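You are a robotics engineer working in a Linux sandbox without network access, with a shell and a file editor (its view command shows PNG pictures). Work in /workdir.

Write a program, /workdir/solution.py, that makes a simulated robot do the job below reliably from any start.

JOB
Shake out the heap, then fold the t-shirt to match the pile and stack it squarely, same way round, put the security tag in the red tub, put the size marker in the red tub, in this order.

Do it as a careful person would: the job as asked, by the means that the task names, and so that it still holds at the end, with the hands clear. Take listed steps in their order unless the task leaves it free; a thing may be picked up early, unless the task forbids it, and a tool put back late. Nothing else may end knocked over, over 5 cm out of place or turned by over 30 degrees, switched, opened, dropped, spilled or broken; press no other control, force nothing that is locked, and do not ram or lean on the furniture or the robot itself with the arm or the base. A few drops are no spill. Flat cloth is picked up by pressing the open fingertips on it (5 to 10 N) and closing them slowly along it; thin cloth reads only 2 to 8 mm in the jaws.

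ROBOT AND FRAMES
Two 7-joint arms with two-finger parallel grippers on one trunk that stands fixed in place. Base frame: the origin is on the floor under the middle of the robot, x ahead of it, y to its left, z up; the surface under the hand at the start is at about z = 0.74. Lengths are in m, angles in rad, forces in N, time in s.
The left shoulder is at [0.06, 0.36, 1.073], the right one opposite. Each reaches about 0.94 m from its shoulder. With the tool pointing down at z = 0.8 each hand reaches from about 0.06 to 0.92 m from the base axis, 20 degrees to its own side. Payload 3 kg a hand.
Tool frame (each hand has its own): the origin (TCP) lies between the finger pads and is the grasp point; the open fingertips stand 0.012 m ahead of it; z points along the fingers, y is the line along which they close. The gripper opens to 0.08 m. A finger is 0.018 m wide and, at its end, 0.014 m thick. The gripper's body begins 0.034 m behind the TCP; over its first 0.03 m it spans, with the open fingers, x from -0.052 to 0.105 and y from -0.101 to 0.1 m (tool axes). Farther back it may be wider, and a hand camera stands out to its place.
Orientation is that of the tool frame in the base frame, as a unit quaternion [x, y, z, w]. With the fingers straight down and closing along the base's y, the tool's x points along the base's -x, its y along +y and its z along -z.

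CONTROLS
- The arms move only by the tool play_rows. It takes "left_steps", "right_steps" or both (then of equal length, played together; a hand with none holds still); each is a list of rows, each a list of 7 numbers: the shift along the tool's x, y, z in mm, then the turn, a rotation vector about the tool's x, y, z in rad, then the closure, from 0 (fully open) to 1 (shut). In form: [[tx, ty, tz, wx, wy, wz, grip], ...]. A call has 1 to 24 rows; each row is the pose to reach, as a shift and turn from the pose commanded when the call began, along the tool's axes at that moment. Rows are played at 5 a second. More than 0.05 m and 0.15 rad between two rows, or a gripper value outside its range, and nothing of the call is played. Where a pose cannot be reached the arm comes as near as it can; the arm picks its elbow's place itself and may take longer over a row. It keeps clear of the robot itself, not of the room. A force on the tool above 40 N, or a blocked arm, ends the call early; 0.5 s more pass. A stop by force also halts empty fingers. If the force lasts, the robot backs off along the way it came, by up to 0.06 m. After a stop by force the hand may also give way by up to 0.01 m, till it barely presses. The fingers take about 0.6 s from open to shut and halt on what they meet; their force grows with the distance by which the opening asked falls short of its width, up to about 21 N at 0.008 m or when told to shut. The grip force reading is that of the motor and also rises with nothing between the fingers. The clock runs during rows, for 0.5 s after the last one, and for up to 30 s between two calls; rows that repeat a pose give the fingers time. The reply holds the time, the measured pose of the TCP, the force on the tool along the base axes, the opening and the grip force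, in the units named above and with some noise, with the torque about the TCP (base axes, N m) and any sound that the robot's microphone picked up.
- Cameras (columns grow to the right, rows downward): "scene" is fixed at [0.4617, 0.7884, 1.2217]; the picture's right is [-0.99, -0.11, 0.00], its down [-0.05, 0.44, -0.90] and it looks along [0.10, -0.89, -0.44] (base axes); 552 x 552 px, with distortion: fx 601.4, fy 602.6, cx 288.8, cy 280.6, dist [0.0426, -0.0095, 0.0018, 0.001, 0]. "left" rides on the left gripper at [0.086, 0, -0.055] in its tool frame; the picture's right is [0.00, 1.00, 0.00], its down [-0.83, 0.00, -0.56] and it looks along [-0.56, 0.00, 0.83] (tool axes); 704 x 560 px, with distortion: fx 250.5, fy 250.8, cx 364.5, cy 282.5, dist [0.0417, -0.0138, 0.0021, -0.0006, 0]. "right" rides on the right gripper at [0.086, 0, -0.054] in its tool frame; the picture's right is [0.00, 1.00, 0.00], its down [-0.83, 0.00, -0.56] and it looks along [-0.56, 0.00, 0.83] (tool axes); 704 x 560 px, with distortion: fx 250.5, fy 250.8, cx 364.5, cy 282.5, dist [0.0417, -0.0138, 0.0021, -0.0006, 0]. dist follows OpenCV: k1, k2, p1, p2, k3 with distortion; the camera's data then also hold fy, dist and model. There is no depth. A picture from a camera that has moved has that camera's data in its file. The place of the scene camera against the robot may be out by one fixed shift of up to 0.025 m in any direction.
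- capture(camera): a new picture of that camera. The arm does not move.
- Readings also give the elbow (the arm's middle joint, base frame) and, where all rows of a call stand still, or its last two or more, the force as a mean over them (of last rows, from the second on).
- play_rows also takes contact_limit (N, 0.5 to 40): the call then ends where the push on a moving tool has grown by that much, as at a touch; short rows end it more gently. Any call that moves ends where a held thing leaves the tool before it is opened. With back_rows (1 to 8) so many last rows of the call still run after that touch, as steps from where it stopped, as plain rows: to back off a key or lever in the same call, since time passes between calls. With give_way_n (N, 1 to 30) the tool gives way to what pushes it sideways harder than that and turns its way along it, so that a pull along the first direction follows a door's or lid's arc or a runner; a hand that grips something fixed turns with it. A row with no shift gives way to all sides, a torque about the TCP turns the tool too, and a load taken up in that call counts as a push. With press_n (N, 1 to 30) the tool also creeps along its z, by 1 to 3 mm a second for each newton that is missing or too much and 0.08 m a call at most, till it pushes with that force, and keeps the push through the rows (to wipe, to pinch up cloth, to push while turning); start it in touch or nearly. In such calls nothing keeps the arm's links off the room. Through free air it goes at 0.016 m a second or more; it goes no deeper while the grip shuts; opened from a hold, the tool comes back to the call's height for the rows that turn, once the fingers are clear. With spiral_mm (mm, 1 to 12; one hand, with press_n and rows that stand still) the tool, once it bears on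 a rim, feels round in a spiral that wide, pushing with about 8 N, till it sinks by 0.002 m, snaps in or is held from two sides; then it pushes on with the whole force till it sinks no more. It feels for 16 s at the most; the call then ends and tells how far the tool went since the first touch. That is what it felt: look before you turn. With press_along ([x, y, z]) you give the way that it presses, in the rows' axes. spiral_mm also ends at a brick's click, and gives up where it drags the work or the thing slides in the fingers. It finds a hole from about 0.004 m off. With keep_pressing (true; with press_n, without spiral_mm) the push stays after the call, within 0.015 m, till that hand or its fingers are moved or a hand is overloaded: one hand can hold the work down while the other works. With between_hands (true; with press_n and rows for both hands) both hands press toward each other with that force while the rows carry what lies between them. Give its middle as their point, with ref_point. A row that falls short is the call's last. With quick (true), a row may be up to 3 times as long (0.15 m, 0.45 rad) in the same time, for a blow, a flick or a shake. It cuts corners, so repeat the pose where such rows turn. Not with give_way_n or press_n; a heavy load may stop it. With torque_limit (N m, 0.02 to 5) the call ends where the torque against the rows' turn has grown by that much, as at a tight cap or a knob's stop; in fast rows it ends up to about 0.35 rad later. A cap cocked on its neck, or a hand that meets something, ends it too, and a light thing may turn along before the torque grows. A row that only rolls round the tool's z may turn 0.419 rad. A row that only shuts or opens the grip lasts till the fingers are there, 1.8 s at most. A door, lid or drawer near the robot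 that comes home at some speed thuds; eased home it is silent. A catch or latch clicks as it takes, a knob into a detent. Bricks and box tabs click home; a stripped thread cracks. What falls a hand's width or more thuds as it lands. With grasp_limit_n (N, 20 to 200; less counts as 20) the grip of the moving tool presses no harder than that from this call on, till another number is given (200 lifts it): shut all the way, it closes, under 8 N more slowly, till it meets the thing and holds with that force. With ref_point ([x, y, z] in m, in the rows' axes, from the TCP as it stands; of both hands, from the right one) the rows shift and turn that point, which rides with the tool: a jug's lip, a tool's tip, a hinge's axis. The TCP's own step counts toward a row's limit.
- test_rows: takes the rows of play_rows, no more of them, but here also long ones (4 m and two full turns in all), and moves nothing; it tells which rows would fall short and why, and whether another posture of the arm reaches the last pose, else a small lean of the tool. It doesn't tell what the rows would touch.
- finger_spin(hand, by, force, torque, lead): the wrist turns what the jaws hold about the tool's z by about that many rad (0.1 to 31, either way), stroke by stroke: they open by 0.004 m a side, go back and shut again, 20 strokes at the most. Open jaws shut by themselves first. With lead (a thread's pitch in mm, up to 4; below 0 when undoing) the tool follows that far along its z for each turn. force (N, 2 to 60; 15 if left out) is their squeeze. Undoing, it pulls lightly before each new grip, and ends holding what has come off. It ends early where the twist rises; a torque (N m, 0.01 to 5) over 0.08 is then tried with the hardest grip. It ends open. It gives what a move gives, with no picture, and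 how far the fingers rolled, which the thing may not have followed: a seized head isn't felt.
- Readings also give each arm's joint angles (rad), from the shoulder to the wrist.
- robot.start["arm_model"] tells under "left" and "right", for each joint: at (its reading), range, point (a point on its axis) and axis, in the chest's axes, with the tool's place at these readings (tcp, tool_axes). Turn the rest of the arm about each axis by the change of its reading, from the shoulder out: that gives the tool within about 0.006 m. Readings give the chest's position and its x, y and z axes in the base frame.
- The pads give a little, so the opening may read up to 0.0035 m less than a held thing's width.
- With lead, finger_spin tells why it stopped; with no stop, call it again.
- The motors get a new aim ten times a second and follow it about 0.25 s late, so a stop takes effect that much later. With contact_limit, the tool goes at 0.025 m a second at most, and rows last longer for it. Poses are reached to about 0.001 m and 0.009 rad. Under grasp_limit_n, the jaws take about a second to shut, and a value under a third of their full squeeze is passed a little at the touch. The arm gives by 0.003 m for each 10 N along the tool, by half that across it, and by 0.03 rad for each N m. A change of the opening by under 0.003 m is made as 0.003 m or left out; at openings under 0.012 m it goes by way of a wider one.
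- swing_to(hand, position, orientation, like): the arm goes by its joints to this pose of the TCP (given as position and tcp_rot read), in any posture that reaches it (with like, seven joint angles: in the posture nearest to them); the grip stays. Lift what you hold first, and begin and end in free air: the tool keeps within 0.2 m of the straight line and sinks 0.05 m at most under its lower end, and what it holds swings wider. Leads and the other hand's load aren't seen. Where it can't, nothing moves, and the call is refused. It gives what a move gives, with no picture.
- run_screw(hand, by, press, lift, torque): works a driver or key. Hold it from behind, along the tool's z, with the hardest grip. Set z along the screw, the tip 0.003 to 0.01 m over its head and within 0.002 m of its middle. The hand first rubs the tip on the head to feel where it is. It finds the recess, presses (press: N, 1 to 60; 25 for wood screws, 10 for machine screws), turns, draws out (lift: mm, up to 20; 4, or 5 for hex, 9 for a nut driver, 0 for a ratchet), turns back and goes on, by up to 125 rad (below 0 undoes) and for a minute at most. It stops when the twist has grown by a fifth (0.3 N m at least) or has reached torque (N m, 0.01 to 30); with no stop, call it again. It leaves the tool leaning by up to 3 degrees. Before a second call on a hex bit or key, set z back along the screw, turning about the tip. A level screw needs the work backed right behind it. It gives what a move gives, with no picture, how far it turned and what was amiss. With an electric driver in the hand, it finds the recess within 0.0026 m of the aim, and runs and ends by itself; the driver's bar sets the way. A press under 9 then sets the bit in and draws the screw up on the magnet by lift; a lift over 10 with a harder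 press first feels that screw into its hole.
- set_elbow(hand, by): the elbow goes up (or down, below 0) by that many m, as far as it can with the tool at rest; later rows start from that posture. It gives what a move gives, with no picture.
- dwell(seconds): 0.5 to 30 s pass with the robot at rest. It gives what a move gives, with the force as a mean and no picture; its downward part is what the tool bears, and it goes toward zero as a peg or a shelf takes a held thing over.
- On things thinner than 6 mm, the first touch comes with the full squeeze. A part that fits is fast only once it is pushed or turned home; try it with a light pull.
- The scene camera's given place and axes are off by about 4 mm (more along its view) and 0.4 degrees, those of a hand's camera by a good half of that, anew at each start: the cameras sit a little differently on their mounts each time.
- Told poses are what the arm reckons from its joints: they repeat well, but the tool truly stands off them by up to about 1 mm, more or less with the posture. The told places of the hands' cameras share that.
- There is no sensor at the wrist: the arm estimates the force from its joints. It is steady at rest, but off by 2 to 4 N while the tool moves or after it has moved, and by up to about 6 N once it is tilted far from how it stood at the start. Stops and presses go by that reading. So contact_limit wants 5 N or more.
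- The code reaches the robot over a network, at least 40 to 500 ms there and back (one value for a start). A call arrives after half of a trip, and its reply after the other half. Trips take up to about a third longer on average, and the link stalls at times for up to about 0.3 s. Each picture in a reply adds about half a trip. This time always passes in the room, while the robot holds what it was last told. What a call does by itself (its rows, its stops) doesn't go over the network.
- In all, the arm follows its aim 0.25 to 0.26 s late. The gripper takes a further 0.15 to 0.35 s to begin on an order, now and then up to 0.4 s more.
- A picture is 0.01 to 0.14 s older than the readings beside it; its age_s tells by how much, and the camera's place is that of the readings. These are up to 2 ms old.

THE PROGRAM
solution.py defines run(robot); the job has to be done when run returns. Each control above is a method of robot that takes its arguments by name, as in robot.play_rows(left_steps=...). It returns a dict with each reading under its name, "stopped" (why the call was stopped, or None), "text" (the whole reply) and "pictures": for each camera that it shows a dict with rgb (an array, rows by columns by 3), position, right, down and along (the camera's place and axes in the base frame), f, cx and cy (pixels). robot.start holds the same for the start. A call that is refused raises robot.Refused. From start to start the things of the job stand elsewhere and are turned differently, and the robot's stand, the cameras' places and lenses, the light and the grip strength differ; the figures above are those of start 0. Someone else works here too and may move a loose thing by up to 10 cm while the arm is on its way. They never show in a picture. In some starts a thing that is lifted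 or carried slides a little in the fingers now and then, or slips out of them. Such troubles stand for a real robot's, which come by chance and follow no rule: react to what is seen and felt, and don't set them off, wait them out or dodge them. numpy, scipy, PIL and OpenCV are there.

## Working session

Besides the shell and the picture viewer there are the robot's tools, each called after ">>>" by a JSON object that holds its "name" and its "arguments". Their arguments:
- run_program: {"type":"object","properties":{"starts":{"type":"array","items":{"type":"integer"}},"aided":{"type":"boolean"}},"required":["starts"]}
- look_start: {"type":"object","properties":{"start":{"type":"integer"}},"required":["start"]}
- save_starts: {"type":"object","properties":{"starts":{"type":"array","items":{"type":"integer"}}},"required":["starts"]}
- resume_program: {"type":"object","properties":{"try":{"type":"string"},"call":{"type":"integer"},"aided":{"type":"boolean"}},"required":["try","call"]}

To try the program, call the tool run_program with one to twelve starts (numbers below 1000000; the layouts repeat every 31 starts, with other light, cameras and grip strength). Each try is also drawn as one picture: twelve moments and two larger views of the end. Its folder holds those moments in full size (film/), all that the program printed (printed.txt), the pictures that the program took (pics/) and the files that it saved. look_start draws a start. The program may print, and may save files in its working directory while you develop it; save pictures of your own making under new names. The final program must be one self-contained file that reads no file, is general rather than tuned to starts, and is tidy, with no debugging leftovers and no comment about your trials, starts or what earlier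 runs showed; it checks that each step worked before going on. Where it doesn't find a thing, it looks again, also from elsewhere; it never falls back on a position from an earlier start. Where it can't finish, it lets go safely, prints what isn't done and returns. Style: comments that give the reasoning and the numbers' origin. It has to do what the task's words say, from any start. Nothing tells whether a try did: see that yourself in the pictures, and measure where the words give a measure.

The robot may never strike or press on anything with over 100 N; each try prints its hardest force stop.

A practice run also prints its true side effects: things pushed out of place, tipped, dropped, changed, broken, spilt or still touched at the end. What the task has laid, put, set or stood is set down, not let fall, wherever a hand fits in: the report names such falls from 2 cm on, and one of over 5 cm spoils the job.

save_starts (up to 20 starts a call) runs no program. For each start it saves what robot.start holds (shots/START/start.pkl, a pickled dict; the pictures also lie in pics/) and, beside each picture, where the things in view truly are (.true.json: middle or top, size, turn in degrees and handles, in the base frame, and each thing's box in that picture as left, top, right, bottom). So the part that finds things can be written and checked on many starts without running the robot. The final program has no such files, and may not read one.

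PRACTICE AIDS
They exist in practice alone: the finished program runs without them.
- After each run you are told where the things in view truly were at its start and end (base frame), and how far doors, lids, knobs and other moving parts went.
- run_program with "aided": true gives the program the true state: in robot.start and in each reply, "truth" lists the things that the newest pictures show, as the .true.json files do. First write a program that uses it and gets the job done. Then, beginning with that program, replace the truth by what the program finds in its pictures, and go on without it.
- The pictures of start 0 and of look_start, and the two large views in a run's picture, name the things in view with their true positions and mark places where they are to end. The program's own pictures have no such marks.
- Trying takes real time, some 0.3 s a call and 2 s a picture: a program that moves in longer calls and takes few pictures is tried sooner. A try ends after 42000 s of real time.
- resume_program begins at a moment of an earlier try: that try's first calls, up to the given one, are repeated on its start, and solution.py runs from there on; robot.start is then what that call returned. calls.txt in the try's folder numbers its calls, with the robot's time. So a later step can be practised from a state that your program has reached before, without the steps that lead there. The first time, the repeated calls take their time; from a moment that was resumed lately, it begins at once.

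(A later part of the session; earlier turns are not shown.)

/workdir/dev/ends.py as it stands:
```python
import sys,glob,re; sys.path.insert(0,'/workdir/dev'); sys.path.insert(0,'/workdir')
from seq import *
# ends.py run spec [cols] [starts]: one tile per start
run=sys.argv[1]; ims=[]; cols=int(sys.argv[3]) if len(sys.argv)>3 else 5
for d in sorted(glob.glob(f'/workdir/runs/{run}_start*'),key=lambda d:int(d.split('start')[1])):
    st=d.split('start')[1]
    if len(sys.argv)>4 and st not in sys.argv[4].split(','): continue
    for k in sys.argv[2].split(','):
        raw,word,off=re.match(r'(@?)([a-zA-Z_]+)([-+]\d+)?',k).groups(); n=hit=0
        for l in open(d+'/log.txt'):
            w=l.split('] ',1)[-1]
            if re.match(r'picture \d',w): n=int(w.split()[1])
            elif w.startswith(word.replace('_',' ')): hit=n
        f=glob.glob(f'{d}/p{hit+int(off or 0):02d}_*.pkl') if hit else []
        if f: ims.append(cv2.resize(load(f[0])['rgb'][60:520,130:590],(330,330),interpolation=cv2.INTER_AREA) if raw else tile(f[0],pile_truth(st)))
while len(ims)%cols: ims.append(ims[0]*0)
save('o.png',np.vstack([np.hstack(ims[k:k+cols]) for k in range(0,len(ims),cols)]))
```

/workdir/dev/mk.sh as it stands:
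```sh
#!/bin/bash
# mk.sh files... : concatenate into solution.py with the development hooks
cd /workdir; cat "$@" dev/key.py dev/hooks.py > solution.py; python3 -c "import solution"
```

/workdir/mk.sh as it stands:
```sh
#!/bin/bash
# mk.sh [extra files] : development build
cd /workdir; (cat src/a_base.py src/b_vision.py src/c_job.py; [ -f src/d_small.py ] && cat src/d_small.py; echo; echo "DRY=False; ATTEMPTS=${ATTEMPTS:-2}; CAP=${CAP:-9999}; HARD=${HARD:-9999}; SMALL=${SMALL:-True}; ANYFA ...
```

>>> {"name": "run_program", "arguments": {"starts": [13,27,10,23], "aided": true}}

```text
start 13: the program ran to its end; ended at 58 s after 34 calls; force stops 0; side effects: none; picture: runs/043_start13/film.png
truly, at the start (base frame, m): blue t-shirt middle [0.669, 0.293, 0.77], its own corners (two of the hem, then the upper outer ends) [[0.598, 0.285, 0.742], [0.653, 0.291, 0.741], [0.705, 0.191, 0.741], [0.609, 0.368, 0.741]], the middle of its top edge [0.755, 0.266, 0.744], 20% lying open; security tag middle [0.596, -0.206, 0.749], turned -172.0 degrees; red tub top [0.626, -0.321, 0.743], turned 93.0 degrees; size marker middle [0.482, -0.253, 0.75], turned -22.0 degrees; folded blue t-shirt middle [0.583, -0.065, 0.771], turned -84.0 degrees; folded blue t-shirt middle [0.594, -0.057, 0.75], turned -87.0 degrees; rim block pack middle [0.545, -0.599, 0.802], turned -85.0 degrees; red tub middle [0.626, -0.321, 0.762], turned 93.0 degrees; lint sheet pack middle [0.615, -0.599, 0.807], turned -86.0 degrees; lint sheet pack middle [0.545, -0.682, 0.807], turned -85.0 degrees; rim block pack middle [0.615, -0.682, 0.802], turned -94.0 degrees; display hook middle [0.735, -0.54, 0.807], turned -90.0 degrees
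truly, at the end (base frame, m): blue t-shirt middle [0.669, 0.293, 0.77], its own corners (two of the hem, then the upper outer ends) [[0.598, 0.285, 0.742], [0.653, 0.291, 0.741], [0.705, 0.191, 0.741], [0.609, 0.368, 0.741]], the middle of its top edge [0.755, 0.266, 0.744], 20% lying open; security tag middle [0.596, -0.206, 0.749], turned -172.0 degrees; red tub top [0.626, -0.321, 0.743], turned 93.0 degrees; size marker middle [0.482, -0.253, 0.75], turned -22.0 degrees; red tub middle [0.626, -0.321, 0.762], turned 93.0 degrees; folded blue t-shirt middle [0.583, -0.065, 0.771], turned -84.0 degrees; folded blue t-shirt middle [0.594, -0.057, 0.75], turned -87.0 degrees; rim block pack middle [0.545, -0.599, 0.802], turned -85.0 degrees; lint sheet pack middle [0.615, -0.599, 0.807], turned -86.0 degrees

start 27: the program ran to its end; ended at 54 s after 31 calls; force stops 0; side effects: none; picture: runs/043_start27/film.png
truly, at the start (base frame, m): blue t-shirt middle [0.651, 0.468, 0.77], its own corners (two of the hem, then the upper outer ends) [[0.722, 0.476, 0.742], [0.666, 0.469, 0.741], [0.615, 0.569, 0.741], [0.711, 0.392, 0.741]], the middle of its top edge [0.564, 0.494, 0.744], 20% lying open; security tag middle [0.518, -0.095, 0.749], turned -92.0 degrees; red tub top [0.647, 0.01, 0.743], turned -88.0 degrees; size marker middle [0.548, -0.036, 0.75], turned -142.0 degrees; lint sheet pack middle [0.615, -0.399, 0.807], turned -86.0 degrees; rim block pack middle [0.545, -0.399, 0.802], turned -85.0 degrees; display hook middle [0.735, -0.34, 0.807], turned -90.0 degrees; folded blue t-shirt middle [0.575, 0.213, 0.771], turned -82.0 degrees; folded blue t-shirt middle [0.586, 0.224, 0.75], turned -84.0 degrees; display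 hook middle [0.735, -0.4, 0.807], turned -90.0 degrees; lint sheet pack middle [0.545, -0.482, 0.807], turned -85.0 degrees; rim block pack middle [0.615, -0.482, 0.802], turned -94.0 degrees; display hook middle [0.735, -0.46, 0.807], turned -90.0 degrees; red tub middle [0.647, 0.01, 0.762], turned -88.0 degrees
truly, at the end (base frame, m): blue t-shirt middle [0.651, 0.468, 0.77], its own corners (two of the hem, then the upper outer ends) [[0.722, 0.476, 0.742], [0.666, 0.469, 0.741], [0.615, 0.569, 0.741], [0.711, 0.392, 0.741]], the middle of its top edge [0.564, 0.494, 0.744], 20% lying open; security tag middle [0.518, -0.095, 0.749], turned -92.0 degrees; red tub top [0.647, 0.01, 0.743], turned -88.0 degrees; size marker middle [0.548, -0.036, 0.75], turned -142.0 degrees; rim block pack middle [0.545, -0.399, 0.802], turned -85.0 degrees; lint sheet pack middle [0.615, -0.399, 0.807], turned -86.0 degrees; lint sheet pack middle [0.545, -0.482, 0.807], turned -85.0 degrees; rim block pack middle [0.615, -0.482, 0.802], turned -94.0 degrees; folded blue t-shirt middle [0.575, 0.213, 0.771], turned -82.0 degrees; display hook middle [0.735, -0.34, 0.807], turned -90.0 degrees; folded blue t-shirt middle [0.586, 0.224, 0.75], turned -84.0 degrees; display hook middle [0.735, -0.4, 0.807], turned -90.0 degrees; display hook middle [0.735, -0.46, 0.807], turned -90.0 degrees

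start 10: the program ran to its end; ended at 56 s after 31 calls; force stops 0; side effects: none; picture: runs/043_start10/film.png
truly, at the start (base frame, m): blue t-shirt middle [0.651, 0.368, 0.77], its own corners (two of the hem, then the upper outer ends) [[0.722, 0.376, 0.742], [0.666, 0.369, 0.741], [0.615, 0.469, 0.741], [0.711, 0.292, 0.741]], the middle of its top edge [0.564, 0.394, 0.744], 20% lying open; security tag middle [0.521, -0.098, 0.749], turned -72.0 degrees; red tub top [0.642, -0.144, 0.743], turned -90.0 degrees; size marker middle [0.463, -0.094, 0.75], turned -151.0 degrees; folded blue t-shirt middle [0.557, 0.06, 0.771], turned -89.0 degrees; folded blue t-shirt middle [0.567, 0.064, 0.75], turned -92.0 degrees; red tub middle [0.642, -0.144, 0.762], turned -90.0 degrees; rim block pack middle [0.545, -0.499, 0.802], turned -85.0 degrees; lint sheet pack middle [0.615, -0.499, 0.807], turned -86.0 degrees
truly, at the end (base frame, m): blue t-shirt middle [0.651, 0.368, 0.77], its own corners (two of the hem, then the upper outer ends) [[0.722, 0.376, 0.742], [0.666, 0.369, 0.741], [0.615, 0.469, 0.741], [0.711, 0.292, 0.741]], the middle of its top edge [0.564, 0.394, 0.744], 20% lying open; security tag middle [0.521, -0.098, 0.749], turned -72.0 degrees; red tub top [0.642, -0.144, 0.743], turned -90.0 degrees; size marker middle [0.463, -0.094, 0.75], turned -151.0 degrees; rim block pack middle [0.545, -0.499, 0.802], turned -85.0 degrees; lint sheet pack middle [0.615, -0.499, 0.807], turned -86.0 degrees; red tub middle [0.642, -0.144, 0.762], turned -90.0 degrees; lint sheet pack middle [0.545, -0.582, 0.807], turned -85.0 degrees; rim block pack middle [0.615, -0.582, 0.802], turned -94.0 degrees; display hook middle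 [0.735, -0.44, 0.807], turned -90.0 degrees

start 23: the program ran to its end; ended at 61 s after 32 calls; force stops 0; side effects: none; picture: runs/043_start23/film.png
truly, at the start (base frame, m): blue t-shirt middle [0.719, 0.293, 0.77], its own corners (two of the hem, then the upper outer ends) [[0.648, 0.285, 0.742], [0.703, 0.291, 0.741], [0.755, 0.191, 0.741], [0.659, 0.368, 0.741]], the middle of its top edge [0.805, 0.266, 0.744], 20% lying open; security tag middle [0.529, -0.294, 0.749], turned -143.0 degrees; red tub top [0.641, -0.194, 0.743], turned -96.0 degrees; size marker middle [0.531, -0.234, 0.75], turned 10.0 degrees; folded blue t-shirt middle [0.617, 0.004, 0.771], turned -94.0 degrees; folded blue t-shirt middle [0.627, 0.003, 0.75], turned -97.0 degrees; red tub middle [0.641, -0.194, 0.762], turned -96.0 degrees; rim block pack middle [0.595, -0.599, 0.802], turned -85.0 degrees; lint sheet pack middle [0.665, -0.599, 0.807], turned -86.0 degrees
truly, at the end (base frame, m): blue t-shirt middle [0.719, 0.293, 0.77], its own corners (two of the hem, then the upper outer ends) [[0.648, 0.285, 0.742], [0.703, 0.291, 0.741], [0.755, 0.191, 0.741], [0.659, 0.368, 0.741]], the middle of its top edge [0.805, 0.266, 0.744], 20% lying open; security tag middle [0.529, -0.294, 0.749], turned -143.0 degrees; red tub top [0.641, -0.194, 0.743], turned -96.0 degrees; size marker middle [0.531, -0.234, 0.75], turned 10.0 degrees; red tub middle [0.641, -0.194, 0.762], turned -96.0 degrees; folded blue t-shirt middle [0.617, 0.004, 0.771], turned -94.0 degrees; rim block pack middle [0.595, -0.599, 0.802], turned -85.0 degrees
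```

```bash
cd /workdir && for s in 13 27 10 23; do grep -E "ok|FAIL|STOP|refused" runs/043_start$s/log.txt | cut -c1-150; grep -E "^  " runs/043_start$s/moves.txt | cut -c1-200; done
```

```text
[  12.9s c11 r16] refused left
[  12.9s c11 r16] refused left
[  33.1s c21 r27] ok take None
[  58.2s c32 r40] ok lay None
[  31.5s c21 r26] ok take None
[  53.7s c31 r38] ok lay None
[  31.5s c21 r26] ok take None
[  55.7s c31 r39] ok lay None
[  33.1s c21 r27] ok take None
[  61.0s c32 r41] ok lay None
```

```bash
cd /workdir && cp src/c_job.py dev/c_job_044.py && ATTEMPTS=1 SMALL=False CAP=240 HARD=380 VARS="[(1,0),(3,0),(4,0),(5,1),(6,1),(9,1),(11,2),(12,2),(13,2),(14,3),(18,3),(19,3)]" ./mk.sh
```

```text
(no output)
```

>>> {"name": "run_program", "arguments": {"starts": [125,127,128,129,130,133,135,136,137,138,142,143], "aided": true}}

```text
start 125: the program ran to its end; ended at 229 s after 107 calls; force stops 0; side effects: none; picture: runs/044_start125/film.png
truly, at the start (base frame, m): blue t-shirt middle [0.668, 0.393, 0.77], its own corners (two of the hem, then the upper outer ends) [[0.598, 0.385, 0.742], [0.653, 0.391, 0.741], [0.705, 0.291, 0.741], [0.609, 0.468, 0.741]], the middle of its top edge [0.755, 0.366, 0.744], 20% lying open; security tag middle [0.482, -0.1, 0.749], turned -159.0 degrees; red tub top [0.653, -0.163, 0.743], turned -90.0 degrees; size marker middle [0.545, -0.14, 0.75], turned 71.0 degrees; folded blue t-shirt middle [0.571, 0.076, 0.771], turned -96.0 degrees; folded blue t-shirt middle [0.581, 0.074, 0.75], turned -98.0 degrees; red tub middle [0.653, -0.163, 0.762], turned -90.0 degrees; rim block pack middle [0.545, -0.499, 0.802], turned -85.0 degrees; lint sheet pack middle [0.615, -0.499, 0.807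], turned -86.0 degrees; display hook middle [0.735, -0.44, 0.807], turned -90.0 degrees; lint sheet pack middle [0.545, -0.582, 0.807], turned -85.0 degrees; rim block pack middle [0.615, -0.582, 0.802], turned -94.0 degrees; display hook middle [0.735, -0.5, 0.807], turned -90.0 degrees; display hook middle [0.735, -0.56, 0.807], turned -90.0 degrees; clothes basket middle [0.867, -0.017, 0.765], turned -94.0 degrees
truly, at the end (base frame, m): blue t-shirt middle [0.549, 0.073, 0.796], its own corners (two of the hem, then the upper outer ends) [[0.636, 0.092, 0.787], [0.637, 0.021, 0.792], [0.566, 0.106, 0.799], [0.579, 0.12, 0.782]], the middle of its top edge [0.66, 0.078, 0.784], 27% lying open; security tag middle [0.482, -0.1, 0.749], turned -159.0 degrees; red tub top [0.653, -0.163, 0.743], turned -90.0 degrees; size marker middle [0.545, -0.14, 0.75], turned 71.0 degrees; rim block pack middle [0.545, -0.499, 0.802], turned -85.0 degrees; lint sheet pack middle [0.615, -0.499, 0.807], turned -86.0 degrees; red tub middle [0.653, -0.163, 0.762], turned -90.0 degrees; lint sheet pack middle [0.545, -0.582, 0.807], turned -85.0 degrees; rim block pack middle [0.615, -0.582, 0.802], turned -94.0 degrees; display hook middle [0.735, -0.44, 0.807], turned -90.0 degrees

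start 127: the program ran to its end; ended at 382 s after 156 calls; force stops 0; side effects: tee is still touched; picture: runs/044_start127/film.png
truly, at the start (base frame, m): blue t-shirt middle [0.668, 0.493, 0.77], its own corners (two of the hem, then the upper outer ends) [[0.598, 0.485, 0.742], [0.653, 0.491, 0.741], [0.705, 0.391, 0.741], [0.609, 0.568, 0.741]], the middle of its top edge [0.755, 0.466, 0.744], 20% lying open; security tag middle [0.533, -0.047, 0.749], turned 75.0 degrees; red tub top [0.65, -0.057, 0.743], turned -85.0 degrees; size marker middle [0.549, -0.12, 0.75], turned -116.0 degrees; folded blue t-shirt middle [0.576, 0.174, 0.771], turned -79.0 degrees; lint sheet pack middle [0.615, -0.399, 0.807], turned -86.0 degrees; folded blue t-shirt middle [0.587, 0.186, 0.75], turned -82.0 degrees; rim block pack middle [0.545, -0.399, 0.802], turned -85.0 degrees; display hook middle [0.735, -0.34, 0.807], turned -90.0 degrees; display hook middle [0.735, -0.4, 0.807], turned -90.0 degrees; rim block pack middle [0.615, -0.482, 0.802], turned -94.0 degrees; lint sheet pack middle [0.545, -0.482, 0.807], turned -85.0 degrees; display hook middle [0.735, -0.46, 0.807], turned -90.0 degrees; red tub middle [0.65, -0.057, 0.762], turned -85.0 degrees; clothes basket middle [0.882, 0.107, 0.765], turned -87.0 degrees
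truly, at the end (base frame, m): blue t-shirt middle [0.49, 0.166, 0.942], its own corners (two of the hem, then the upper outer ends) [[0.497, 0.203, 1.029], [0.496, 0.13, 1.025], [0.491, 0.187, 0.942], [0.519, 0.203, 0.902]], the middle of its top edge [0.474, 0.143, 1.034], 11% lying open; security tag middle [0.533, -0.047, 0.749], turned 75.0 degrees; red tub top [0.65, -0.057, 0.743], turned -85.0 degrees; size marker middle [0.549, -0.12, 0.75], turned -116.0 degrees; folded blue t-shirt middle [0.576, 0.174, 0.771], turned -79.0 degrees; folded blue t-shirt middle [0.587, 0.186, 0.75], turned -82.0 degrees; red tub middle [0.65, -0.057, 0.762], turned -85.0 degrees
EXC .py", line 134, in call
    reply = getattr(self.robot, control)(**arguments)
  File "solution.py", line 1249, in call
    if _NOW['t']>HARD: raise RuntimeError('hard cap')
                       ^^^^^^^^^^^^^^^^^^^^^^^^^^^^^^
RuntimeError: hard cap

start 128: the program ran to its end; ended at 226 s after 113 calls; force stops 0; side effects: none; picture: runs/044_start128/film.png
truly, at the start (base frame, m): blue t-shirt middle [0.669, 0.493, 0.77], its own corners (two of the hem, then the upper outer ends) [[0.598, 0.485, 0.742], [0.653, 0.491, 0.741], [0.705, 0.391, 0.741], [0.609, 0.568, 0.741]], the middle of its top edge [0.756, 0.466, 0.744], 20% lying open; security tag middle [0.517, -0.007, 0.751], turned -64.0 degrees; red tub top [0.577, -0.137, 0.743], turned -158.0 degrees; size marker middle [0.467, 0.004, 0.75], turned -133.0 degrees; lint sheet pack middle [0.615, -0.399, 0.807], turned -86.0 degrees; display hook middle [0.735, -0.34, 0.807], turned -90.0 degrees; rim block pack middle [0.545, -0.399, 0.802], turned -85.0 degrees; display hook middle [0.735, -0.4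, 0.807], turned -90.0 degrees; red tub middle [0.577, -0.137, 0.762], turned -158.0 degrees; rim block pack middle [0.615, -0.482, 0.802], turned -94.0 degrees; lint sheet pack middle [0.545, -0.482, 0.807], turned -86.0 degrees; display hook middle [0.735, -0.46, 0.807], turned -90.0 degrees; folded blue t-shirt middle [0.567, 0.143, 0.771], turned -88.0 degrees; folded blue t-shirt middle [0.577, 0.148, 0.75], turned -90.0 degrees
truly, at the end (base frame, m): blue t-shirt middle [0.55, 0.148, 0.796], its own corners (two of the hem, then the upper outer ends) [[0.648, 0.19, 0.791], [0.644, 0.099, 0.798], [0.573, 0.206, 0.796], [0.594, 0.169, 0.784]], the middle of its top edge [0.628, 0.153, 0.817], 23% lying open; security tag middle [0.517, -0.007, 0.751], turned -64.0 degrees; red tub top [0.577, -0.137, 0.743], turned -158.0 degrees; size marker middle [0.467, 0.004, 0.75], turned -133.0 degrees; rim block pack middle [0.545, -0.399, 0.802], turned -85.0 degrees; lint sheet pack middle [0.615, -0.399, 0.807], turned -86.0 degrees; lint sheet pack middle [0.545, -0.482, 0.807], turned -86.0 degrees; red tub middle [0.577, -0.137, 0.762], turned -158.0 degrees; rim block pack middle [0.615, -0.482, 0.802], turned -94.0 degrees; display hook middle [0.735, -0.34, 0.807], turned -90.0 degrees; display hook middle [0.735, -0.4, 0.807], turned -90.0 degrees; display hook middle [0.735, -0.46, 0.807], turned -90.0 degrees

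start 129: the program ran to its end; ended at 247 s after 107 calls; force stops 0; side effects: none; picture: runs/044_start129/film.png
truly, at the start (base frame, m): blue t-shirt middle [0.669, 0.393, 0.77], its own corners (two of the hem, then the upper outer ends) [[0.598, 0.385, 0.742], [0.653, 0.391, 0.741], [0.705, 0.291, 0.741], [0.609, 0.468, 0.741]], the middle of its top edge [0.756, 0.366, 0.744], 20% lying open; security tag middle [0.492, -0.201, 0.749], turned 15.0 degrees; red tub top [0.634, -0.145, 0.743], turned -100.0 degrees; size marker middle [0.466, -0.094, 0.75], turned 159.0 degrees; folded blue t-shirt middle [0.583, 0.071, 0.771], turned -95.0 degrees; folded blue t-shirt middle [0.593, 0.069, 0.75], turned -97.0 degrees; red tub middle [0.634, -0.145, 0.762], turned -100.0 degrees; rim block pack middle [0.545, -0.499, 0.802], turned -85.0 degrees; lint sheet pack middle [0.615, -0.499, 0.807], turned -86.0 degrees
truly, at the end (base frame, m): blue t-shirt middle [0.549, 0.076, 0.795], its own corners (two of the hem, then the upper outer ends) [[0.646, 0.099, 0.783], [0.629, 0.012, 0.792], [0.574, 0.1, 0.787], [0.608, 0.112, 0.783]], the middle of its top edge [0.652, 0.053, 0.783], 27% lying open; security tag middle [0.492, -0.201, 0.749], turned 15.0 degrees; red tub top [0.634, -0.145, 0.743], turned -100.0 degrees; size marker middle [0.466, -0.094, 0.75], turned 159.0 degrees; rim block pack middle [0.545, -0.499, 0.802], turned -85.0 degrees; red tub middle [0.634, -0.145, 0.762], turned -100.0 degrees; lint sheet pack middle [0.615, -0.499, 0.807], turned -86.0 degrees; lint sheet pack middle [0.545, -0.582, 0.807], turned -86.0 degrees; rim block pack middle [0.615, -0.582, 0.802], turned -94.0 degrees; display hook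 middle [0.735, -0.44, 0.807], turned -90.0 degrees
Not done as asked: the shirt does not lie squarely on the pile.

start 130: the program ran to its end; ended at 237 s after 110 calls; force stops 0; side effects: none; picture: runs/044_start130/film.png
truly, at the start (base frame, m): blue t-shirt middle [0.668, 0.393, 0.77], its own corners (two of the hem, then the upper outer ends) [[0.598, 0.385, 0.742], [0.653, 0.391, 0.741], [0.705, 0.291, 0.741], [0.609, 0.468, 0.741]], the middle of its top edge [0.755, 0.366, 0.744], 20% lying open; security tag middle [0.549, -0.163, 0.749], turned -23.0 degrees; red tub top [0.67, -0.162, 0.743], turned -91.0 degrees; size marker middle [0.485, -0.132, 0.75], turned -147.0 degrees; folded blue t-shirt middle [0.582, 0.057, 0.771], turned -89.0 degrees; folded blue t-shirt middle [0.592, 0.061, 0.75], turned -91.0 degrees; rim block pack middle [0.545, -0.499, 0.802], turned -85.0 degrees; lint sheet pack middle [0.615, -0.499, 0.807], turned -86.0 degrees; red tub middle [0.67, -0.162, 0.762], turned -91.0 degrees; lint sheet pack middle [0.545, -0.582, 0.807], turned -85.0 degrees; clothes basket middle [0.877, -0.071, 0.765], turned -91.0 degrees; display hook middle [0.735, -0.44, 0.807], turned -90.0 degrees; rim block pack middle [0.615, -0.582, 0.802], turned -94.0 degrees; display hook middle [0.735, -0.5, 0.807], turned -90.0 degrees
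truly, at the end (base frame, m): blue t-shirt middle [0.558, 0.052, 0.796], its own corners (two of the hem, then the upper outer ends) [[0.642, 0.057, 0.783], [0.652, 0.023, 0.793], [0.567, 0.099, 0.796], [0.543, 0.125, 0.787]], the middle of its top edge [0.643, 0.059, 0.829], 23% lying open; security tag middle [0.549, -0.163, 0.749], turned -23.0 degrees; red tub top [0.67, -0.162, 0.743], turned -91.0 degrees; size marker middle [0.485, -0.132, 0.75], turned -147.0 degrees; rim block pack middle [0.545, -0.499, 0.802], turned -85.0 degrees; lint sheet pack middle [0.615, -0.499, 0.807], turned -86.0 degrees; red tub middle [0.67, -0.162, 0.762], turned -91.0 degrees; lint sheet pack middle [0.545, -0.582, 0.807], turned -85.0 degrees; rim block pack middle [0.615, -0.582, 0.802], turned -94.0 degrees; display hook middle [0.735, -0.44, 0.807], turned -90.0 degrees

start 133: the program ran to its end; ended at 266 s after 113 calls; force stops 0; side effects: none; picture: runs/044_start133/film.png
truly, at the start (base frame, m): blue t-shirt middle [0.668, 0.493, 0.77], its own corners (two of the hem, then the upper outer ends) [[0.598, 0.485, 0.742], [0.653, 0.491, 0.741], [0.705, 0.391, 0.741], [0.609, 0.568, 0.741]], the middle of its top edge [0.755, 0.466, 0.744], 20% lying open; security tag middle [0.509, -0.033, 0.749], turned 153.0 degrees; red tub top [0.636, -0.013, 0.743], turned -88.0 degrees; size marker middle [0.552, -0.113, 0.75], turned -162.0 degrees; rim block pack middle [0.545, -0.399, 0.802], turned -85.0 degrees; folded blue t-shirt middle [0.578, 0.187, 0.771], turned -84.0 degrees; lint sheet pack middle [0.615, -0.399, 0.807], turned -86.0 degrees; red tub middle [0.636, -0.013, 0.762], turned -88.0 degrees; folded blue t-shirt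 middle [0.59, 0.195, 0.75], turned -87.0 degrees; display hook middle [0.735, -0.34, 0.807], turned -90.0 degrees; lint sheet pack middle [0.545, -0.482, 0.807], turned -85.0 degrees; rim block pack middle [0.615, -0.482, 0.802], turned -94.0 degrees; display hook middle [0.735, -0.4, 0.807], turned -90.0 degrees; display hook middle [0.735, -0.46, 0.807], turned -90.0 degrees
truly, at the end (base frame, m): blue t-shirt middle [0.556, 0.185, 0.796], its own corners (two of the hem, then the upper outer ends) [[0.642, 0.207, 0.783], [0.621, 0.157, 0.786], [0.567, 0.23, 0.801], [0.582, 0.224, 0.782]], the middle of its top edge [0.668, 0.195, 0.788], 25% lying open; security tag middle [0.509, -0.033, 0.749], turned 153.0 degrees; red tub top [0.636, -0.013, 0.743], turned -88.0 degrees; size marker middle [0.552, -0.113, 0.75], turned -162.0 degrees; rim block pack middle [0.545, -0.399, 0.802], turned -85.0 degrees; lint sheet pack middle [0.615, -0.399, 0.807], turned -86.0 degrees; lint sheet pack middle [0.545, -0.482, 0.807], turned -85.0 degrees; rim block pack middle [0.615, -0.482, 0.802], turned -94.0 degrees; display hook middle [0.735, -0.34, 0.807], turned -90.0 degrees; display hook middle [0.735, -0.4, 0.807], turned -90.0 degrees; red tub middle [0.636, -0.013, 0.762], turned -88.0 degrees; display hook middle [0.735, -0.46, 0.807], turned -90.0 degrees

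start 135: the program ran to its end; ended at 274 s after 120 calls; force stops 0; side effects: none; picture: runs/044_start135/film.png
truly, at the start (base frame, m): blue t-shirt middle [0.668, 0.393, 0.77], its own corners (two of the hem, then the upper outer ends) [[0.598, 0.385, 0.742], [0.653, 0.391, 0.741], [0.705, 0.291, 0.741], [0.609, 0.468, 0.741]], the middle of its top edge [0.755, 0.366, 0.744], 20% lying open; security tag middle [0.519, -0.183, 0.749], turned 98.0 degrees; red tub top [0.652, -0.127, 0.743], turned -102.0 degrees; size marker middle [0.54, -0.104, 0.75], turned 45.0 degrees; folded blue t-shirt middle [0.579, 0.122, 0.771], turned -82.0 degrees; folded blue t-shirt middle [0.59, 0.132, 0.75], turned -85.0 degrees; display hook middle [0.735, -0.44, 0.807], turned -90.0 degrees; lint sheet pack middle [0.615, -0.499, 0.807], turned -86.0 degrees; rim block pack middle [0.545, -0.499, 0.802], turned -85.0 degrees; red tub middle [0.652, -0.127, 0.762], turned -102.0 degrees; display hook middle [0.735, -0.5, 0.807], turned -90.0 degrees; display hook middle [0.735, -0.56, 0.807], turned -90.0 degrees; rim block pack middle [0.615, -0.582, 0.802], turned -94.0 degrees; lint sheet pack middle [0.545, -0.582, 0.807], turned -85.0 degrees
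truly, at the end (base frame, m): blue t-shirt middle [0.545, 0.133, 0.794], its own corners (two of the hem, then the upper outer ends) [[0.639, 0.187, 0.783], [0.615, 0.069, 0.797], [0.567, 0.148, 0.786], [0.529, 0.158, 0.782]], the middle of its top edge [0.642, 0.129, 0.785], 27% lying open; security tag middle [0.519, -0.183, 0.749], turned 98.0 degrees; red tub top [0.652, -0.127, 0.743], turned -102.0 degrees; size marker middle [0.54, -0.104, 0.75], turned 45.0 degrees; rim block pack middle [0.545, -0.499, 0.802], turned -85.0 degrees; lint sheet pack middle [0.615, -0.499, 0.807], turned -86.0 degrees; red tub middle [0.652, -0.127, 0.762], turned -102.0 degrees; lint sheet pack middle [0.545, -0.582, 0.807], turned -85.0 degrees; rim block pack middle [0.615, -0.582, 0.802], turned -94.0 degrees; display hook middle [0.735, -0.44, 0.807], turned -90.0 degrees

start 136: the program ran to its end; ended at 298 s after 118 calls; force stops 0; side effects: none; picture: runs/044_start136/film.png
truly, at the start (base frame, m): blue t-shirt middle [0.668, 0.393, 0.77], its own corners (two of the hem, then the upper outer ends) [[0.598, 0.385, 0.742], [0.653, 0.391, 0.741], [0.705, 0.291, 0.741], [0.609, 0.468, 0.741]], the middle of its top edge [0.755, 0.366, 0.744], 20% lying open; security tag middle [0.481, -0.128, 0.749], turned -18.0 degrees; red tub top [0.643, -0.15, 0.743], turned -79.0 degrees; size marker middle [0.53, -0.204, 0.75], turned -53.0 degrees; folded blue t-shirt middle [0.569, 0.121, 0.771], turned -91.0 degrees; folded blue t-shirt middle [0.579, 0.123, 0.75], turned -94.0 degrees; rim block pack middle [0.545, -0.499, 0.802], turned -85.0 degrees; red tub middle [0.643, -0.15, 0.762], turned -79.0 degrees; lint sheet pack middle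 [0.615, -0.499, 0.807], turned -86.0 degrees; clothes basket middle [0.874, 0.017, 0.765], turned -85.0 degrees; display hook middle [0.735, -0.44, 0.807], turned -90.0 degrees; lint sheet pack middle [0.545, -0.582, 0.807], turned -85.0 degrees
truly, at the end (base frame, m): blue t-shirt middle [0.541, 0.116, 0.797], its own corners (two of the hem, then the upper outer ends) [[0.622, 0.181, 0.783], [0.609, 0.076, 0.796], [0.564, 0.133, 0.794], [0.546, 0.136, 0.784]], the middle of its top edge [0.644, 0.113, 0.79], 26% lying open; security tag middle [0.481, -0.128, 0.749], turned -18.0 degrees; red tub top [0.643, -0.15, 0.743], turned -79.0 degrees; size marker middle [0.53, -0.204, 0.75], turned -53.0 degrees; rim block pack middle [0.545, -0.499, 0.802], turned -85.0 degrees; lint sheet pack middle [0.615, -0.499, 0.807], turned -86.0 degrees; red tub middle [0.643, -0.15, 0.762], turned -79.0 degrees; lint sheet pack middle [0.545, -0.582, 0.807], turned -85.0 degrees; rim block pack middle [0.615, -0.582, 0.802], turned -94.0 degrees; display hook middle [0.735, -0.44, 0.807], turned -90.0 degrees

start 137: the program ran to its end; ended at 245 s after 109 calls; force stops 0; side effects: none; picture: runs/044_start137/film.png
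truly, at the start (base frame, m): blue t-shirt middle [0.669, 0.293, 0.77], its own corners (two of the hem, then the upper outer ends) [[0.598, 0.285, 0.742], [0.653, 0.291, 0.741], [0.705, 0.191, 0.741], [0.609, 0.368, 0.741]], the middle of its top edge [0.755, 0.266, 0.744], 20% lying open; security tag middle [0.596, -0.206, 0.749], turned -172.0 degrees; red tub top [0.626, -0.321, 0.743], turned 93.0 degrees; size marker middle [0.482, -0.253, 0.75], turned -22.0 degrees; rim block pack middle [0.545, -0.599, 0.802], turned -85.0 degrees; lint sheet pack middle [0.615, -0.599, 0.807], turned -86.0 degrees; folded blue t-shirt middle [0.583, -0.065, 0.771], turned -84.0 degrees; red tub middle [0.626, -0.321, 0.762], turned 93.0 degrees; folded blue t-shirt middle [0.594, -0.057, 0.75], turned -87.0 degrees; display hook middle [0.735, -0.54, 0.807], turned -90.0 degrees; lint sheet pack middle [0.545, -0.682, 0.807], turned -85.0 degrees; rim block pack middle [0.615, -0.682, 0.802], turned -94.0 degrees; display hook middle [0.735, -0.6, 0.807], turned -90.0 degrees; display hook middle [0.735, -0.66, 0.807], turned -90.0 degrees
truly, at the end (base frame, m): blue t-shirt middle [0.548, -0.058, 0.79], its own corners (two of the hem, then the upper outer ends) [[0.606, 0.021, 0.79], [0.631, -0.074, 0.791], [0.595, -0.069, 0.783], [0.558, 0.031, 0.757]], the middle of its top edge [0.643, -0.057, 0.803], 29% lying open; security tag middle [0.596, -0.206, 0.749], turned -172.0 degrees; red tub top [0.626, -0.321, 0.743], turned 93.0 degrees; size marker middle [0.482, -0.253, 0.75], turned -22.0 degrees; red tub middle [0.626, -0.321, 0.762], turned 93.0 degrees; folded blue t-shirt middle [0.583, -0.065, 0.771], turned -84.0 degrees; folded blue t-shirt middle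 [0.594, -0.057, 0.75], turned -87.0 degrees; rim block pack middle [0.545, -0.599, 0.802], turned -85.0 degrees; lint sheet pack middle [0.615, -0.599, 0.807], turned -86.0 degrees
Stopped because the left hand fell short. Not done: shake out, fold and stack the t-shirt; put the security tag in the red tub; put the size marker in the red tub.

start 138: the program ran to its end; ended at 281 s after 121 calls; force stops 0; side effects: none; picture: runs/044_start138/film.png
truly, at the start (base frame, m): blue t-shirt middle [0.669, 0.293, 0.77], its own corners (two of the hem, then the upper outer ends) [[0.598, 0.285, 0.742], [0.653, 0.291, 0.741], [0.705, 0.191, 0.741], [0.609, 0.368, 0.741]], the middle of its top edge [0.755, 0.266, 0.744], 20% lying open; security tag middle [0.482, -0.199, 0.749], turned 93.0 degrees; red tub top [0.655, -0.247, 0.743], turned -81.0 degrees; size marker middle [0.552, -0.274, 0.75], turned 7.0 degrees; lint sheet pack middle [0.615, -0.599, 0.807], turned -86.0 degrees; rim block pack middle [0.545, -0.599, 0.802], turned -85.0 degrees; red tub middle [0.655, -0.247, 0.762], turned -81.0 degrees; display hook middle [0.735, -0.54, 0.807], turned -90.0 degrees; display hook middle [0.735, -0.6, 0.807], turned -90.0 degrees; lint sheet pack middle [0.545, -0.682, 0.807], turned -85.0 degrees; rim block pack middle [0.615, -0.682, 0.802], turned -94.0 degrees; folded blue t-shirt middle [0.582, -0.05, 0.771], turned -85.0 degrees; display hook middle [0.735, -0.66, 0.807], turned -90.0 degrees; folded blue t-shirt middle [0.594, -0.042, 0.75], turned -87.0 degrees
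truly, at the end (base frame, m): blue t-shirt middle [0.543, -0.049, 0.796], its own corners (two of the hem, then the upper outer ends) [[0.644, 0.003, 0.793], [0.64, -0.095, 0.802], [0.545, -0.01, 0.791], [0.564, -0.052, 0.783]], the middle of its top edge [0.644, -0.043, 0.798], 24% lying open; security tag middle [0.482, -0.199, 0.749], turned 93.0 degrees; red tub top [0.655, -0.247, 0.743], turned -81.0 degrees; size marker middle [0.552, -0.274, 0.75], turned 7.0 degrees; red tub middle [0.655, -0.247, 0.762], turned -81.0 degrees; folded blue t-shirt middle [0.582, -0.05, 0.771], turned -85.0 degrees; folded blue t-shirt middle [0.594, -0.042, 0.75], turned -87.0 degrees; rim block pack middle [0.545, -0.599, 0.802], turned -85.0 degrees; lint sheet pack middle [0.615, -0.599, 0.807], turned -86.0 degrees
Not done as asked: the shirt does not lie squarely on the pile.

start 142: the program ran to its end; ended at 276 s after 109 calls; force stops 0; side effects: none; picture: runs/044_start142/film.png
truly, at the start (base frame, m): blue t-shirt middle [0.668, 0.443, 0.77], its own corners (two of the hem, then the upper outer ends) [[0.598, 0.435, 0.742], [0.653, 0.441, 0.741], [0.705, 0.341, 0.741], [0.609, 0.518, 0.741]], the middle of its top edge [0.755, 0.416, 0.744], 20% lying open; security tag middle [0.549, -0.125, 0.749], turned -131.0 degrees; red tub top [0.657, -0.056, 0.743], turned -90.0 degrees; size marker middle [0.485, -0.137, 0.75], turned 103.0 degrees; folded blue t-shirt middle [0.586, 0.181, 0.771], turned -96.0 degrees; rim block pack middle [0.545, -0.449, 0.802], turned -85.0 degrees; folded blue t-shirt middle [0.596, 0.178, 0.75], turned -99.0 degrees; lint sheet pack middle [0.615, -0.449, 0.807], turned -86.0 degrees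; lint sheet pack middle [0.545, -0.532, 0.807], turned -85.0 degrees; red tub middle [0.657, -0.056, 0.762], turned -90.0 degrees; display hook middle [0.735, -0.39, 0.807], turned -90.0 degrees; rim block pack middle [0.615, -0.532, 0.802], turned -94.0 degrees; display hook middle [0.735, -0.45, 0.807], turned -90.0 degrees
truly, at the end (base frame, m): blue t-shirt middle [0.568, 0.183, 0.795], its own corners (two of the hem, then the upper outer ends) [[0.667, 0.224, 0.789], [0.654, 0.125, 0.795], [0.577, 0.213, 0.794], [0.621, 0.217, 0.783]], the middle of its top edge [0.682, 0.169, 0.783], 28% lying open; security tag middle [0.549, -0.125, 0.749], turned -131.0 degrees; red tub top [0.657, -0.056, 0.743], turned -90.0 degrees; size marker middle [0.485, -0.137, 0.75], turned 103.0 degrees; rim block pack middle [0.545, -0.449, 0.802], turned -85.0 degrees; lint sheet pack middle [0.615, -0.449, 0.807], turned -86.0 degrees; lint sheet pack middle [0.545, -0.532, 0.807], turned -85.0 degrees; rim block pack middle [0.615, -0.532, 0.802], turned -94.0 degrees; display hook middle [0.735, -0.39, 0.807], turned -90.0 degrees; red tub middle [0.657, -0.056, 0.762], turned -90.0 degrees; display hook middle [0.735, -0.45, 0.807], turned -90.0 degrees

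start 143: the program ran to its end; ended at 262 s after 118 calls; force stops 0; side effects: none; picture: runs/044_start143/film.png
truly, at the start (base frame, m): blue t-shirt middle [0.668, 0.393, 0.77], its own corners (two of the hem, then the upper outer ends) [[0.598, 0.385, 0.742], [0.653, 0.391, 0.741], [0.705, 0.291, 0.741], [0.609, 0.468, 0.741]], the middle of its top edge [0.755, 0.366, 0.744], 20% lying open; security tag middle [0.46, -0.074, 0.749], turned -141.0 degrees; red tub top [0.595, -0.131, 0.743], turned -83.0 degrees; size marker middle [0.49, -0.17, 0.75], turned -12.0 degrees; folded blue t-shirt middle [0.582, 0.079, 0.771], turned -90.0 degrees; folded blue t-shirt middle [0.592, 0.083, 0.75], turned -92.0 degrees; rim block pack middle [0.545, -0.499, 0.802], turned -85.0 degrees; lint sheet pack middle [0.615, -0.499, 0.807], turned -86.0 degrees; red tub middle [0.595, -0.131, 0.762], turned -83.0 degrees; lint sheet pack middle [0.545, -0.582, 0.807], turned -85.0 degrees; rim block pack middle [0.615, -0.582, 0.802], turned -94.0 degrees; display hook middle [0.735, -0.44, 0.807], turned -90.0 degrees; clothes basket middle [0.871, 0.003, 0.765], turned -86.0 degrees
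truly, at the end (base frame, m): blue t-shirt middle [0.54, 0.079, 0.798], its own corners (two of the hem, then the upper outer ends) [[0.658, 0.121, 0.783], [0.622, 0.056, 0.806], [0.558, 0.115, 0.794], [0.539, 0.059, 0.783]], the middle of its top edge [0.613, 0.074, 0.809], 22% lying open; security tag middle [0.46, -0.074, 0.749], turned -141.0 degrees; red tub top [0.595, -0.131, 0.743], turned -83.0 degrees; size marker middle [0.49, -0.17, 0.75], turned -12.0 degrees; rim block pack middle [0.545, -0.499, 0.802], turned -85.0 degrees; red tub middle [0.595, -0.131, 0.762], turned -83.0 degrees; lint sheet pack middle [0.615, -0.499, 0.807], turned -86.0 degrees; lint sheet pack middle [0.545, -0.582, 0.807], turned -85.0 degrees; rim block pack middle [0.615, -0.582, 0.802], turned -94.0 degrees; display hook middle [0.735, -0.44, 0.807], turned -90.0 degrees
Not done as asked: the shirt does not lie squarely on the pile.
```

```bash
cd /workdir; python3 dev/land.py 044; grep -E "MISHAP|flaw the|blunt|stack 0" runs/044_start*/log.txt | cut -c6-140 | sed 's/\/log.txt//'; python3 dev/ends.py 044 stack-1 6
```

```text
044:125 size 0.231 far 163,172 g 10,9 | hang hand -118 c -118,-5 low 151 | laid hand 27 c -28 near -124,-115 | end c -22,-5 near -124,-114 neck 88,11 len 207 sides 88,-96 top 40
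044:128 size 0.23 far 163,174 g 8,6 | hang hand -118 c -121,1 low 179 | laid hand 27 c -26 near -119,-107 | end c -17,6 near -117,-108 neck 61,8 len 174 sides 82,-79 top 51
044:129 size 0.231 far 162,184 g 9,6 | hang hand -151 c -144,-1 low 172 | laid hand 27 c -36 near -129,-133 | end c -34,2 near -132,-135 neck 70,-12 len 204 sides 97,-98 top 37
044:130 size 0.228 far 158,165 g 8,8 | hang hand -147 c -142,-2 low 166 | laid hand 26 c -32 near -123,-121 | end c -24,-5 near -119,-121 neck 61,1 len 181 sides 76,-91 top 53
044:133 size 0.228 far 160,163 g 11,8 | hang hand -149 c -145,-4 low 177 | laid hand 26 c -29 near -121,-124 | end c -22,1 near -119,-124 neck 90,-0 len 212 sides 82,-88 top 36
044:135 size 0.235 far 164,184 g 5,6 | hang hand -118 c -114,13 low 201 | laid hand 31 c -34 near -119,-108 | end c -32,16 near -119,-110 neck 63,-2 len 178 sides 107,-83 top 48
044:136 size 0.227 far 152,169 g 10,9 | hang hand -111 c -110,-6 low 170 | laid hand 24 c -31 near -124,-120 | end c -28,-5 near -125,-121 neck 75,-7 len 198 sides 87,-105 top 40
044:138 size 0.229 far 151,180 g 8,8 | hang hand -145 c -138,3 low 197 | laid hand 25 c -41 near -127,-137 | end c -39,4 near -129,-136 neck 62,2 len 195 sides 90,-79 top 48
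044:142 size 0.238 far 162,164 g 8,9 | hang hand -152 c -153,-6 low 173 | laid hand 29 c -27 near -122,-120 | end c -18,0 near -120,-116 neck 97,-2 len 215 sides 96,-94 top 40
044:143 size 0.219 far 146,176 g 8,6 | hang hand -140 c -136,-4 low 181 | laid hand 19 c -41 near -106,-140 | end c -42,0 near -115,-140 neck 31,-5 len 158 sides 76,-83 top 53
044_start125:[ 226.1s c105 r2154] stack 0.024 0.236 0.188 0.93 seam 0.091 [-0.014  0.007]
044_start128:[ 222.8s c111 r2056] stack 0.02 0.232 0.178 0.95 seam 0.068 [-0.014 -0.002]
044_start129:[ 242.3s c105 r2200] stack 0.039 0.249 0.194 0.92 seam 0.043 [ 0.015 -0.013]
044_start129:[ 245.9s c107 r2203] flaw the shirt does not lie squarely on the pile
044_start130:[ 234.3s c108 r2235] stack 0.022 0.23 0.175 0.95 seam 0.084 [-0.008 -0.008]
044_start133:[ 262.6s c111 r2407] stack 0.02 0.228 0.176 0.94 seam 0.086 [-0.006 -0.008]
044_start135:[ 270.9s c118 r2719] stack 0.03 0.237 0.209 0.87 seam 0.098 [-0.018 -0.012]
044_start136:[ 294.0s c116 r2642] stack 0.023 0.238 0.197 0.9 seam 0.1 [-0.018 -0.017]
044_start137:[ 234.4s c105 r2369] MISHAP the left hand fell short
044_start138:[ 276.4s c119 r2514] stack 0.037 0.247 0.181 0.93 seam 0.054 [0.005 0.02 ]
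044_start138:[ 280.1s c121 r2517] flaw the shirt does not lie squarely on the pile
044_start142:[ 272.3s c107 r2438] stack 0.02 0.237 0.204 0.94 seam 0.092 [-0.012 -0.01 ]
044_start143:[ 258.3s c116 r2575] stack 0.037 0.246 0.174 0.92 seam 0.115 [-0.006 -0.03 ]
044_start143:[ 261.5s c118 r2578] flaw the shirt does not lie squarely on the pile
```

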